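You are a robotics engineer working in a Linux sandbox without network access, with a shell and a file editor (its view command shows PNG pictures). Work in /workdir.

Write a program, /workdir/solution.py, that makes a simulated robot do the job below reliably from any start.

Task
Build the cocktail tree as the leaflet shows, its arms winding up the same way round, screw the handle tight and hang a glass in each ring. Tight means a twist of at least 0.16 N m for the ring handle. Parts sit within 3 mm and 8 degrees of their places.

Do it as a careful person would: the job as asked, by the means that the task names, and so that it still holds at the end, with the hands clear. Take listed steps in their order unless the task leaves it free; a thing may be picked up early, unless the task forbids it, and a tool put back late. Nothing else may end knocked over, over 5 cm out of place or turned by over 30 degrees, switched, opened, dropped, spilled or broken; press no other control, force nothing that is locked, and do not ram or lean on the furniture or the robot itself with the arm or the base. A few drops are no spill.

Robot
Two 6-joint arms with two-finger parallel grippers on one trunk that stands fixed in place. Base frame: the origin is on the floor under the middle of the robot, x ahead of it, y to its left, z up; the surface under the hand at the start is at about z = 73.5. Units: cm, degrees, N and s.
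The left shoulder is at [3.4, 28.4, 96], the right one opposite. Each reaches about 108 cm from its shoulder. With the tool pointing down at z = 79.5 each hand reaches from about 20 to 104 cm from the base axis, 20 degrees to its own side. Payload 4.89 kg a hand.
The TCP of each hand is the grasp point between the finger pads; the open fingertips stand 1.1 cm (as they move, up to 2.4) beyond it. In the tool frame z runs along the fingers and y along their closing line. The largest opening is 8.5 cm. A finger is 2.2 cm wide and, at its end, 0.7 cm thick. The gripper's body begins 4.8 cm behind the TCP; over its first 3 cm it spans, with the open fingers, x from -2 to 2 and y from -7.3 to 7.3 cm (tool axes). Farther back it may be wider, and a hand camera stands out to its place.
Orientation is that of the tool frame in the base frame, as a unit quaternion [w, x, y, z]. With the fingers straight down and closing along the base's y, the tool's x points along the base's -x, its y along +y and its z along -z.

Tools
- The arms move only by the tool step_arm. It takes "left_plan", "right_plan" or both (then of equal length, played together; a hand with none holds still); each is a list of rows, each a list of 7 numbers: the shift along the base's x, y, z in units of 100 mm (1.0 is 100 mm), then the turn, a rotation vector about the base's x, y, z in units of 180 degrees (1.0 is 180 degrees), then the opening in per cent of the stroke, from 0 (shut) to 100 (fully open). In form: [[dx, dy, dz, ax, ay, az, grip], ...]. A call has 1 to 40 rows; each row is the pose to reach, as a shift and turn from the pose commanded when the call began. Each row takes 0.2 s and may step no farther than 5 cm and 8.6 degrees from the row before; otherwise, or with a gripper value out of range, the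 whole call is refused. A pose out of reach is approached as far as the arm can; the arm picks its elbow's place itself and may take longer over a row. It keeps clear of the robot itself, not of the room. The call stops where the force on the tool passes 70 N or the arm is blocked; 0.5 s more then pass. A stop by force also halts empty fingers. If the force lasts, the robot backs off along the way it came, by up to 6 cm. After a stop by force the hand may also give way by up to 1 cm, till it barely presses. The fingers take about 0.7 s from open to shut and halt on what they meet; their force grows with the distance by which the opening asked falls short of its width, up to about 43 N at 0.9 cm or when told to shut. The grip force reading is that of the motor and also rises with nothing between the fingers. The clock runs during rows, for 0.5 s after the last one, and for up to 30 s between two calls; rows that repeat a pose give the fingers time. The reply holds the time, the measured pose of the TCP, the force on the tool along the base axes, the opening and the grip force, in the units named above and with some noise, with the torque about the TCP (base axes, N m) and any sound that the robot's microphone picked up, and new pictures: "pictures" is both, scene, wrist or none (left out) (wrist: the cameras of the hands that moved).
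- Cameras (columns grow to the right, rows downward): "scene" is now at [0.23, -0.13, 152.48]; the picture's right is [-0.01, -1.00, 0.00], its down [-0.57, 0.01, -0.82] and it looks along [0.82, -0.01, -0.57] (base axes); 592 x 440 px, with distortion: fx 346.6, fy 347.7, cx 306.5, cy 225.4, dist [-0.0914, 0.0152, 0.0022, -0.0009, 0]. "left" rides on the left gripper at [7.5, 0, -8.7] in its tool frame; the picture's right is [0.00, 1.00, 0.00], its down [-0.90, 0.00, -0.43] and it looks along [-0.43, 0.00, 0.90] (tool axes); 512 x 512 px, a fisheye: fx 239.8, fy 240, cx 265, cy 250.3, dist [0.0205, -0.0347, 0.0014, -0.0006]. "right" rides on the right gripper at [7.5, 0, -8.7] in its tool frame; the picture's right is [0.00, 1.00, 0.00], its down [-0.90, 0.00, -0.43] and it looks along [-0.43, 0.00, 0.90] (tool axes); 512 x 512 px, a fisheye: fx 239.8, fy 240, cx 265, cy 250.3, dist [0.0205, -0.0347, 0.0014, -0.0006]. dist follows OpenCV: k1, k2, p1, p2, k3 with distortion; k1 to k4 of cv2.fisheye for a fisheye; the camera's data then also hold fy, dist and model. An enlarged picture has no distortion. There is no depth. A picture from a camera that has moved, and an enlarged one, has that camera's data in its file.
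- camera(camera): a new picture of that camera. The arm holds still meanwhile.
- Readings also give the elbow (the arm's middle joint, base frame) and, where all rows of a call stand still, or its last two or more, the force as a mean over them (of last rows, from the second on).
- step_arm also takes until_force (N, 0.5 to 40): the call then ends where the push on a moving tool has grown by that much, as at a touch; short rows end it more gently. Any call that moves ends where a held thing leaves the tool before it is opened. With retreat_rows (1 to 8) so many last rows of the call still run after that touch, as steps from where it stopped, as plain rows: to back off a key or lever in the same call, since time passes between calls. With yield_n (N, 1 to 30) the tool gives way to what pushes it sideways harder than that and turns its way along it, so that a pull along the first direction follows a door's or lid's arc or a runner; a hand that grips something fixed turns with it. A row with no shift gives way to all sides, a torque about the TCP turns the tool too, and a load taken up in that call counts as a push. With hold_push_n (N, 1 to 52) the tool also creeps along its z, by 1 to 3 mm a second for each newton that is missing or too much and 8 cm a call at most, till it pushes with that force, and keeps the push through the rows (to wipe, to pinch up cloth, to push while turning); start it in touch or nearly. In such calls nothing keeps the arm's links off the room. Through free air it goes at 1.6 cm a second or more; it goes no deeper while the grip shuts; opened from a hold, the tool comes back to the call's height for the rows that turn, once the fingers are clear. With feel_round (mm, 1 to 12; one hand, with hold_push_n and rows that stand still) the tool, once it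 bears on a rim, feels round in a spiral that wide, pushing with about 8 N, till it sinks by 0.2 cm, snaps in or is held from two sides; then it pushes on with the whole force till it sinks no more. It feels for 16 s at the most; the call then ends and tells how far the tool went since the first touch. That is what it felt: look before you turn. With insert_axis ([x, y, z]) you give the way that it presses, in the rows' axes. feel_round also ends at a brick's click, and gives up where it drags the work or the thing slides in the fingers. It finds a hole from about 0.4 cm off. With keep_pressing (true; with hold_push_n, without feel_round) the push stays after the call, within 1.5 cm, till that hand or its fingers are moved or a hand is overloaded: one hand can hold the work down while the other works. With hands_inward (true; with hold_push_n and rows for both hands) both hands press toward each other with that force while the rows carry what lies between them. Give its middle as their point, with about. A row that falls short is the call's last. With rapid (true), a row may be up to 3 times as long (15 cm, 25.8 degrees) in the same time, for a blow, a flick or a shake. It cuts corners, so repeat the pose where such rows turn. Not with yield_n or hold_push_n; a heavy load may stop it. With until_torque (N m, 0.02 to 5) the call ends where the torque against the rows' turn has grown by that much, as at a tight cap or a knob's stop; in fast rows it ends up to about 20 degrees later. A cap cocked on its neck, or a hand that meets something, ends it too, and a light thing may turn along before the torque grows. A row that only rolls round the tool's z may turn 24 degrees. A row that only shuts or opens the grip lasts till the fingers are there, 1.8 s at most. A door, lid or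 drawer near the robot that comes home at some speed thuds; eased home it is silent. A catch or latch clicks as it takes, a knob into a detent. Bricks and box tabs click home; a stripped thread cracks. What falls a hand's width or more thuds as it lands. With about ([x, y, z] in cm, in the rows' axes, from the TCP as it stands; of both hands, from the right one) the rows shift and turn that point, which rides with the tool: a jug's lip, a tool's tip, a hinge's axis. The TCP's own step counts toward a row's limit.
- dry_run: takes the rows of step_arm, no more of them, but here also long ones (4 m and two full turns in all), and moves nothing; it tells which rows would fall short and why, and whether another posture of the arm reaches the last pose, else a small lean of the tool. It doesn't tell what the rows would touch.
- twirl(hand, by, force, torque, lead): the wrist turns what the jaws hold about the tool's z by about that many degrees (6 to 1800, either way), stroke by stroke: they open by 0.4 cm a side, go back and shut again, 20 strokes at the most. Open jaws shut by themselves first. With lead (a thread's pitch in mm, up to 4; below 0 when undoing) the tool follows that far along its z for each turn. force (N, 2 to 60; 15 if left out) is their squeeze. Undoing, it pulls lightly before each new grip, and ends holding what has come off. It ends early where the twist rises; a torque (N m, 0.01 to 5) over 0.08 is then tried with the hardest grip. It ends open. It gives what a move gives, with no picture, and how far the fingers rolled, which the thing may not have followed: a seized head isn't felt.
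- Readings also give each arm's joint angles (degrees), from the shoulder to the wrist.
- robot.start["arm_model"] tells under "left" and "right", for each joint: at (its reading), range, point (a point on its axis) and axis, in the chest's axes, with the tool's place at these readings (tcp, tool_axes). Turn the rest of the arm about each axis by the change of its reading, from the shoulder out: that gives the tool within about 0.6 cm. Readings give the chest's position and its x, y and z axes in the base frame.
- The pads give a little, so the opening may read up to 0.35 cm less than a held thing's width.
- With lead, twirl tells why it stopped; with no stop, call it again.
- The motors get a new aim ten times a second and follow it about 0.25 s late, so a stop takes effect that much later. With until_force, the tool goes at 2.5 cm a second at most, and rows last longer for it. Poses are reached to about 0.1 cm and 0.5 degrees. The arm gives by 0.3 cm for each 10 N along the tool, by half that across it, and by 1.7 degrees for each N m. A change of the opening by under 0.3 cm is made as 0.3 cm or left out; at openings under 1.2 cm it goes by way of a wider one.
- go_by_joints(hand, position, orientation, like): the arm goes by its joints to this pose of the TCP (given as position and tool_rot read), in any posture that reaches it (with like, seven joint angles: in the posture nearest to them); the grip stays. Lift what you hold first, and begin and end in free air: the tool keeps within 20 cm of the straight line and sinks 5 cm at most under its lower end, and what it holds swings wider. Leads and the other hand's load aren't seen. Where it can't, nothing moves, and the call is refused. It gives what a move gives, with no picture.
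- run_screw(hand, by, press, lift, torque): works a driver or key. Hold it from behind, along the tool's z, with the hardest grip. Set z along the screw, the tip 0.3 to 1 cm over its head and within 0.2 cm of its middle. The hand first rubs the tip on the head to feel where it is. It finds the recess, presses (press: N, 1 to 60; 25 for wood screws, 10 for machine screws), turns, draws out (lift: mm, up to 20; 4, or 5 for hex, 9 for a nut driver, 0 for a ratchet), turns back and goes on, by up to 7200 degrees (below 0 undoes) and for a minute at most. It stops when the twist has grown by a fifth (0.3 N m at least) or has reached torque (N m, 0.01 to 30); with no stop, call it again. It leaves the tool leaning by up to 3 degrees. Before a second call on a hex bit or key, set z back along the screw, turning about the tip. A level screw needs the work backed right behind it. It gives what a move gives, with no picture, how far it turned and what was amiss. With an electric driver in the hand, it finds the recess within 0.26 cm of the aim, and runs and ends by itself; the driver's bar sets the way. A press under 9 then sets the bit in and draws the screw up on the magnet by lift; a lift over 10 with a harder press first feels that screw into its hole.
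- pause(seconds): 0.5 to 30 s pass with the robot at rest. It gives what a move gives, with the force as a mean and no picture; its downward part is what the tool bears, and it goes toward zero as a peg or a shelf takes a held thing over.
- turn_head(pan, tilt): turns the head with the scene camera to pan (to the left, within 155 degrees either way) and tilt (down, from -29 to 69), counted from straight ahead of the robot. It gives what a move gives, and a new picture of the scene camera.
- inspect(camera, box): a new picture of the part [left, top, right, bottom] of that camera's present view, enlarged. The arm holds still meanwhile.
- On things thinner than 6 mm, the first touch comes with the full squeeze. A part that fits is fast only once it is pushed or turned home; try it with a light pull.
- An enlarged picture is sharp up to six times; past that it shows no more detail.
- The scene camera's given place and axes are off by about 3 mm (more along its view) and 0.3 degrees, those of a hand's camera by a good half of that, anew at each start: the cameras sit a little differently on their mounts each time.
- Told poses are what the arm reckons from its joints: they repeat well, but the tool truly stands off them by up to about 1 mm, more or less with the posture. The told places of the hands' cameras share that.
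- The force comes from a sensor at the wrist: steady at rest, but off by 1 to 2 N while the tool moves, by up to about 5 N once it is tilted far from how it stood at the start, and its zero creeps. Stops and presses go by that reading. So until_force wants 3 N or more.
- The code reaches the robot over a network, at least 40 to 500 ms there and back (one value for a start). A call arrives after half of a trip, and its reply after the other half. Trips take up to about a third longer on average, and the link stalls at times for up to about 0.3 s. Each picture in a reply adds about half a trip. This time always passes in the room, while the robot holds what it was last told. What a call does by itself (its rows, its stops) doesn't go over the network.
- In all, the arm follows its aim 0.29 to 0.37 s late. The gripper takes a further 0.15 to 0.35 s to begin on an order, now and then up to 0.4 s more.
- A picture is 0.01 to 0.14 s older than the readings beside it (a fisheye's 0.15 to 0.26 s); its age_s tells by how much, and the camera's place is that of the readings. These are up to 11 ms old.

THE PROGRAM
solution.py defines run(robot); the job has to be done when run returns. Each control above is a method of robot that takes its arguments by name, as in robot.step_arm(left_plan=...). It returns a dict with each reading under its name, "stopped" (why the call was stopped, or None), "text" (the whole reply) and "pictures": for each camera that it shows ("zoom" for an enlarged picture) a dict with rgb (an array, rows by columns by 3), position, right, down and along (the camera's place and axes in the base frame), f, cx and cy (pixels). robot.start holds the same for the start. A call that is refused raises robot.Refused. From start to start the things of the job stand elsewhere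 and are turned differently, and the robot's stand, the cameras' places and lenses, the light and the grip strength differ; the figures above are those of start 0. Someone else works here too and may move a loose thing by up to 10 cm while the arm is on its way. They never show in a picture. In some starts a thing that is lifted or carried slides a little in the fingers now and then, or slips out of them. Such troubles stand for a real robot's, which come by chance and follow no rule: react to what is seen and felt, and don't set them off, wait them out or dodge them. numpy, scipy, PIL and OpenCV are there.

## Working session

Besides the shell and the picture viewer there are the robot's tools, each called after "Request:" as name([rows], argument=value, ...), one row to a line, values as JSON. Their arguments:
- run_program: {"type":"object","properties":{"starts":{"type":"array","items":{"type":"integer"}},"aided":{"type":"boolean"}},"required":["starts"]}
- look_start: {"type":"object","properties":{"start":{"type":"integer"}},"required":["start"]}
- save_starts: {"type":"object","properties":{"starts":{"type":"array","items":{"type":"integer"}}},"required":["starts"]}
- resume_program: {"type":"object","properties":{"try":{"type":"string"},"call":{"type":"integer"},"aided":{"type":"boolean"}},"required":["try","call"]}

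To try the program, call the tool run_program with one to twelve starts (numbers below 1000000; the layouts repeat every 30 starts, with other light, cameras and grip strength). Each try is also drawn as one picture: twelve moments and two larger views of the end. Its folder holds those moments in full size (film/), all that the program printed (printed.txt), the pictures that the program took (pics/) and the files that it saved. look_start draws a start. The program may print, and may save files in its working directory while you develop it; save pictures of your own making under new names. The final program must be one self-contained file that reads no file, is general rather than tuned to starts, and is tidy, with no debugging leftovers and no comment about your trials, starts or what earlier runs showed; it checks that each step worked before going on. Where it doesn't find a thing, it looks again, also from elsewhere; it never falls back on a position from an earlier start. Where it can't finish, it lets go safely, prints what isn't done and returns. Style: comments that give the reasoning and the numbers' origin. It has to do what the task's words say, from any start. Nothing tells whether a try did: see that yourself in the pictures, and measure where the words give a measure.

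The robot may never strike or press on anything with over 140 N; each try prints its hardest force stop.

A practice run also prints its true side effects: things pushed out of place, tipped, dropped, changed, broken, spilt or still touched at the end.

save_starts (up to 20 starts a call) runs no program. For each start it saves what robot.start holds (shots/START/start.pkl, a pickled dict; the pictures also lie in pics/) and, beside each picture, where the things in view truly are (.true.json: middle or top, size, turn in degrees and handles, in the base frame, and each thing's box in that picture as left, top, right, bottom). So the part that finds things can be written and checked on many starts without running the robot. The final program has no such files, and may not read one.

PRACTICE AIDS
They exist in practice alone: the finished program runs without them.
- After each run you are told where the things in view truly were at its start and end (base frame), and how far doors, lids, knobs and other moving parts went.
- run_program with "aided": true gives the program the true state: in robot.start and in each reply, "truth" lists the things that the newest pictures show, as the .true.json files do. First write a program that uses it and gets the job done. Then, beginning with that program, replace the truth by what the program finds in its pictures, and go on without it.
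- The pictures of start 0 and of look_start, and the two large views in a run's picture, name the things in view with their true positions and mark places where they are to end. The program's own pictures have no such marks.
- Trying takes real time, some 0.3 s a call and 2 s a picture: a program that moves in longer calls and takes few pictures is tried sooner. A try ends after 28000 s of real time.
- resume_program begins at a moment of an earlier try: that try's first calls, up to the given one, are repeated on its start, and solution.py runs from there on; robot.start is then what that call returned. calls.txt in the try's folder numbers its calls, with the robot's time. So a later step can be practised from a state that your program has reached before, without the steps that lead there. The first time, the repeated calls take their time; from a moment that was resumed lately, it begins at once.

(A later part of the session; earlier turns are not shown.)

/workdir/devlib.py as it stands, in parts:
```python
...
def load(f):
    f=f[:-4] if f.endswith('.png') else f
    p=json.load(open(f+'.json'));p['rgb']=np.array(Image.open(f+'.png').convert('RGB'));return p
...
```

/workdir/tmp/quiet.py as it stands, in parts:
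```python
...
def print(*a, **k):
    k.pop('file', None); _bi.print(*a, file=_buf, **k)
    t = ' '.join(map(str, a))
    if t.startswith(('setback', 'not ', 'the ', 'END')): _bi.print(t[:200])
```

View /workdir/tmp/ends_049.png

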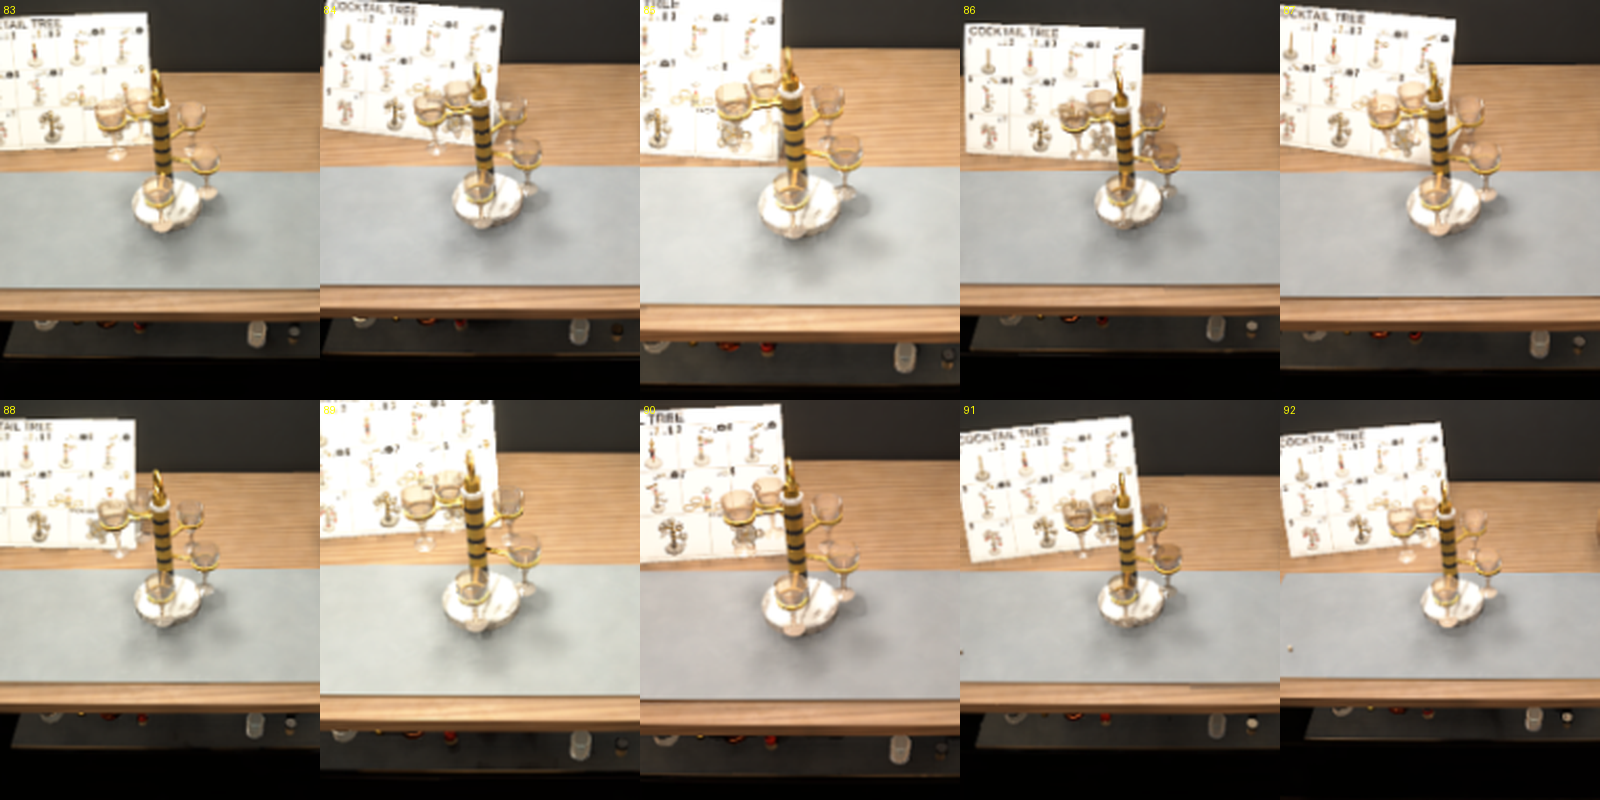

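```bash
cd /workdir && cat runs/049_start83/pics/478_zoom.json | head -c 900; echo; for s in 83 84 85 86 87 88 89 90 91 92; do python - $s <<'E'
import glob,json,sys
s=sys.argv[1]
fs=sorted(glob.glob(f'runs/049_start{s}/pics/*_zoom.json'))
head=[f for f in fs if json.load(open(f)).get('position',[0,0,0])[2]>140 and abs(json.load(open(f))['position'][0])<15]
print(s,[ (f.split('/')[-1][:3], round(json.load(open(f))['f'])) for f in head[-22:]])
E
done
```

```text
{"position": [70.21, 27.31, 109.75], "right": [0.5882, 0.8086, 0.0093], "down": [0.4567, -0.3417, 0.8213], "along": [0.6674, -0.4789, -0.5703], "f": 713.7, "cx": 261.4, "cy": 425.5, "age_s": 0.224}
83 [('263', 1329), ('264', 1336), ('265', 1297), ('281', 1329), ('282', 1336), ('283', 1297), ('390', 1740), ('391', 1329), ('393', 1336), ('394', 1297), ('409', 1329), ('410', 1336), ('411', 1297), ('427', 1329), ('428', 1336), ('429', 1297), ('445', 1329), ('446', 1336), ('447', 1297), ('462', 1329), ('463', 1336), ('464', 1297)]
84 [('263', 1334), ('264', 1354), ('265', 1303), ('281', 1334), ('282', 1354), ('283', 1303), ('392', 1786), ('393', 1334), ('394', 1354), ('395', 1303), ('411', 1324), ('412', 1354), ('413', 1294), ('428', 1324), ('429', 1354), ('430', 1294), ('446', 1324), ('447', 1354), ('448', 1294), ('464', 1324), ('465', 1354), ('466', 1294)]
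85 [('448', 1350), ('449', 1292), ('465', 1331), ('466', 1350), ('467', 1292), ('483', 1331), ('484', 1350), ('485', 1292), ('490', 1220), ('491', 1331), ('492', 1350), ('493', 1292), ('497', 1313), ('498', 1332), ('499', 1282), ('505', 1220), ('506', 1322), ('507', 1341), ('508', 1291), ('509', 1313), ('510', 1332), ('511', 1282)]
86 [('263', 1325), ('264', 1344), ('265', 1293), ('281', 1325), ('282', 1344), ('283', 1293), ('389', 1694), ('390', 1325), ('392', 1344), ('393', 1293), ('408', 1325), ('409', 1343), ('410', 1306), ('426', 1325), ('427', 1343), ('428', 1306), ('444', 1325), ('445', 1343), ('446', 1294), ('461', 1325), ('462', 1354), ('463', 1294)]
87 [('443', 1329), ('444', 1347), ('445', 1287), ('461', 1329), ('462', 1347), ('463', 1287), ('468', 1222), ('469', 1319), ('470', 1347), ('471', 1287), ('472', 1319), ('473', 1347), ('474', 1287), ('490', 1319), ('491', 1347), ('492', 1287), ('504', 1319), ('505', 1347), ('506', 1287), ('519', 1319), ('520', 1347), ('521', 1287)]
88 [('292', 1330), ('293', 1347), ('294', 1286), ('310', 1330), ('311', 1347), ('312', 1286), ('444', 1698), ('445', 1330), ('446', 1347), ('447', 1286), ('463', 1330), ('464', 1347), ('465', 1298), ('480', 1330), ('481', 1347), ('482', 1298), ('498', 1330), ('499', 1347), ('500', 1298), ('516', 1341), ('517', 1358), ('518', 1298)]
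89 [('408', 1331), ('409', 1348), ('410', 1299), ('426', 1330), ('427', 1348), ('428', 1299), ('433', 1222), ('434', 1330), ('436', 1348), ('437', 1299), ('438', 1330), ('439', 1348), ('440', 1299), ('455', 1330), ('456', 1348), ('457', 1299), ('473', 1330), ('474', 1348), ('475', 1299), ('491', 1331), ('492', 1348), ('493', 1299)]
90 [('260', 1329), ('261', 1346), ('262', 1298), ('278', 1329), ('279', 1346), ('280', 1298), ('387', 1803), ('388', 1329), ('390', 1346), ('391', 1298), ('406', 1329), ('407', 1337), ('408', 1288), ('424', 1329), ('425', 1337), ('426', 1288), ('442', 1329), ('443', 1337), ('444', 1288), ('459', 1320), ('460', 1337), ('461', 1288)]
91 [('270', 1331), ('271', 1350), ('272', 1300), ('289', 1331), ('290', 1350), ('291', 1300), ('396', 1660), ('397', 1331), ('398', 1350), ('399', 1300), ('415', 1331), ('416', 1349), ('417', 1290), ('433', 1331), ('434', 1349), ('435', 1290), ('450', 1331), ('451', 1349), ('453', 1290), ('468', 1331), ('469', 1349), ('470', 1290)]
92 [('270', 1333), ('271', 1351), ('272', 1290), ('288', 1333), ('289', 1351), ('290', 1290), ('396', 1590), ('397', 1333), ('399', 1351), ('400', 1290), ('415', 1322), ('416', 1351), ('417', 1290), ('433', 1322), ('434', 1351), ('435', 1290), ('451', 1322), ('452', 1351), ('453', 1290), ('468', 1333), ('469', 1351), ('470', 1290)]
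```

```bash
cd /workdir && python - <<'E'
import glob,json
from PIL import Image, ImageDraw
def info(f): return json.load(open(f))
def heads(s):
    fs=sorted(glob.glob(f'runs/049_start{s}/pics/*_zoom.json'))
    return [(int(f.split('/')[-1][:3]),round(info(f)['f'])) for f in fs if info(f)['position'][2]>140 and abs(info(f)['position'][0])<15]
for s in (85,87,89,88,91,92):
    h=heads(s); print(s,[n for n,f in h if f<1260], [n for n,f in h][:26])
def tile(s,n):
    im=Image.open(f'runs/049_start{s}/pics/{n:03d}_zoom.png').convert('RGB'); im=im.resize((400,int(400*im.size[1]/im.size[0])))
    t=Image.new('RGB',(400,300)); t.paste(im.resize((400,300)) if im.size[1]<=300 else im.resize((300,300)),(0,0))
    ImageDraw.Draw(t).text((4,4),f'{s}:{n}',fill=(255,0,0)); return t
rows=[[(85,483),(85,491),(85,497),(85,506)],[(87,461),(87,469),(87,490),(87,519)],[(89,426),(89,434),(89,455),(89,491)]]
out=Image.new('RGB',(1600,900))
for r,row in enumerate(rows):
    for c,(s,n) in enumerate(row): out.paste(tile(s,n),(400*c,300*r))
out.save('tmp/glass_events_049.png')
E
```

```text
85 [103, 490, 505] [5, 6, 7, 8, 63, 64, 65, 84, 85, 86, 103, 104, 105, 106, 107, 108, 109, 129, 130, 131, 150, 151, 152, 169, 170, 171]
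87 [222, 468] [5, 6, 7, 8, 63, 64, 65, 84, 85, 86, 106, 107, 108, 127, 128, 129, 148, 149, 150, 167, 168, 169, 188, 189, 190, 207]
89 [5, 143, 433] [5, 6, 7, 8, 63, 64, 65, 84, 85, 86, 107, 108, 109, 128, 129, 130, 143, 144, 145, 146, 147, 148, 149, 166, 167, 168]
88 [] [5, 6, 7, 8, 29, 30, 31, 32, 84, 85, 86, 113, 114, 115, 142, 143, 144, 160, 161, 162, 180, 181, 182, 198, 199, 200]
91 [] [5, 6, 7, 8, 14, 15, 16, 17, 72, 73, 74, 93, 94, 95, 116, 117, 118, 137, 138, 139, 157, 158, 159, 177, 178, 179]
92 [] [5, 6, 7, 8, 16, 17, 18, 19, 74, 75, 76, 95, 96, 97, 117, 118, 119, 138, 139, 140, 157, 158, 159, 177, 178, 179]
```

View /workdir/tmp/glass_events_049.png

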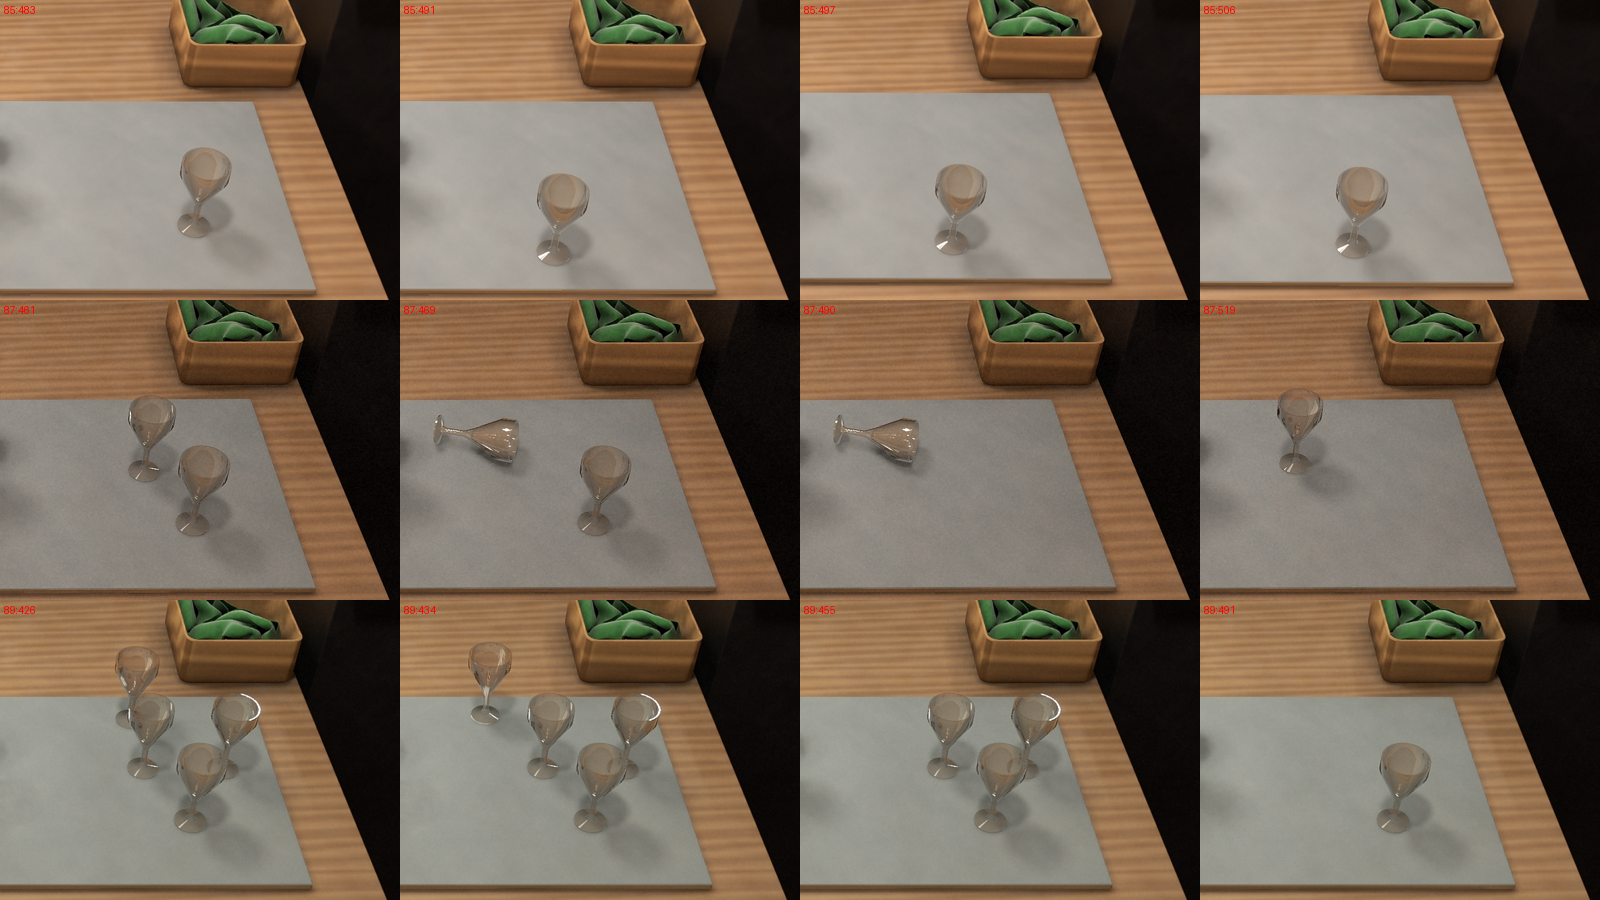

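```bash
cd /workdir && python - <<'E'
from PIL import Image, ImageDraw
def tile(s,n):
    im=Image.open(f'runs/049_start{s}/pics/{n:03d}_zoom.png').convert('RGB').resize((500,372))
    ImageDraw.Draw(im).text((4,4),f'{s}:{n}',fill=(255,0,0)); return im
cols=[[(88,6),(88,31)],[(91,6),(91,16)],[(92,6),(92,18)]]
out=Image.new('RGB',(1500,744))
for c,col in enumerate(cols):
    for r,(s,n) in enumerate(col): out.paste(tile(s,n),(500*c,372*r))
out.save('tmp/spacer_events_049.png')
E
cmp solution.py tmp/final_049.py && echo final-in-place
```

```text
final-in-place
```

View /workdir/tmp/spacer_events_049.png

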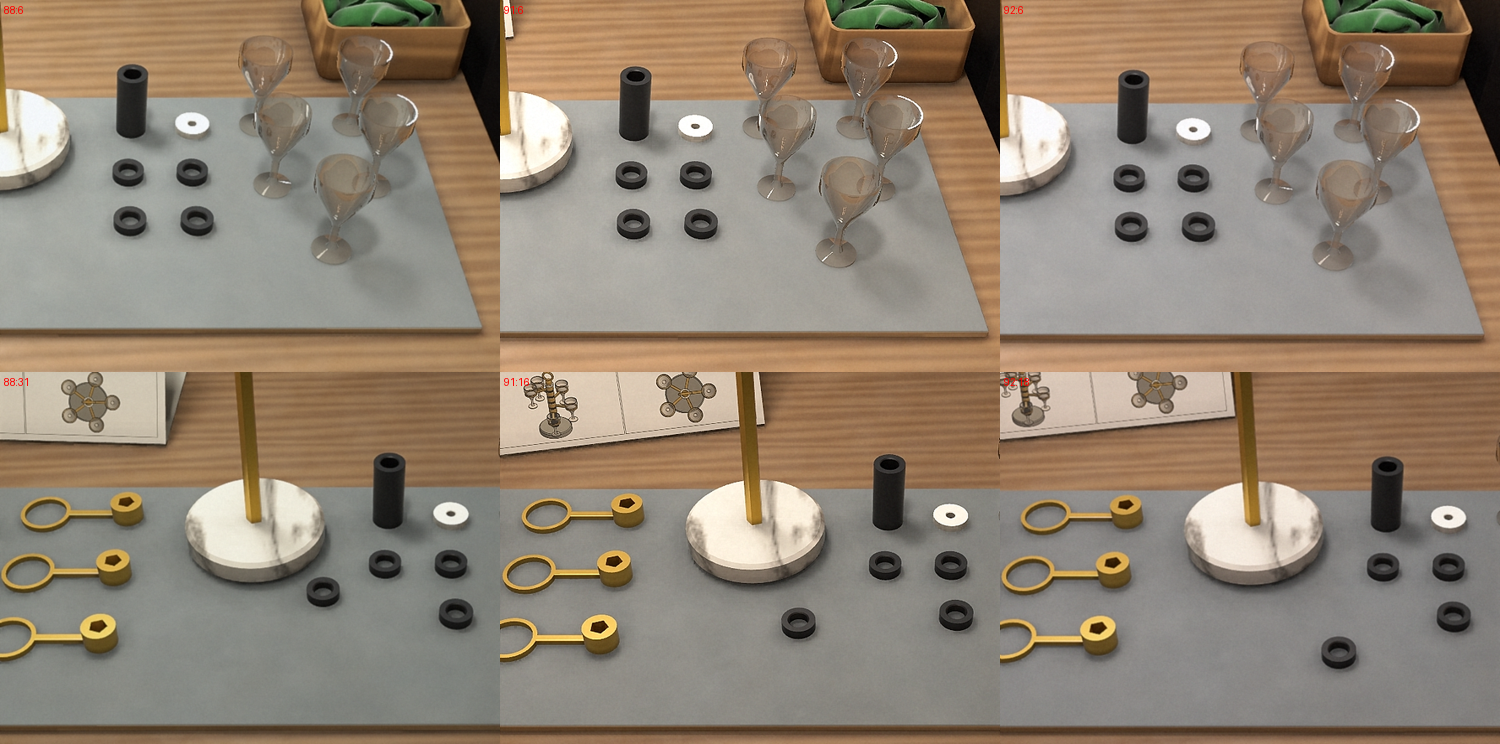

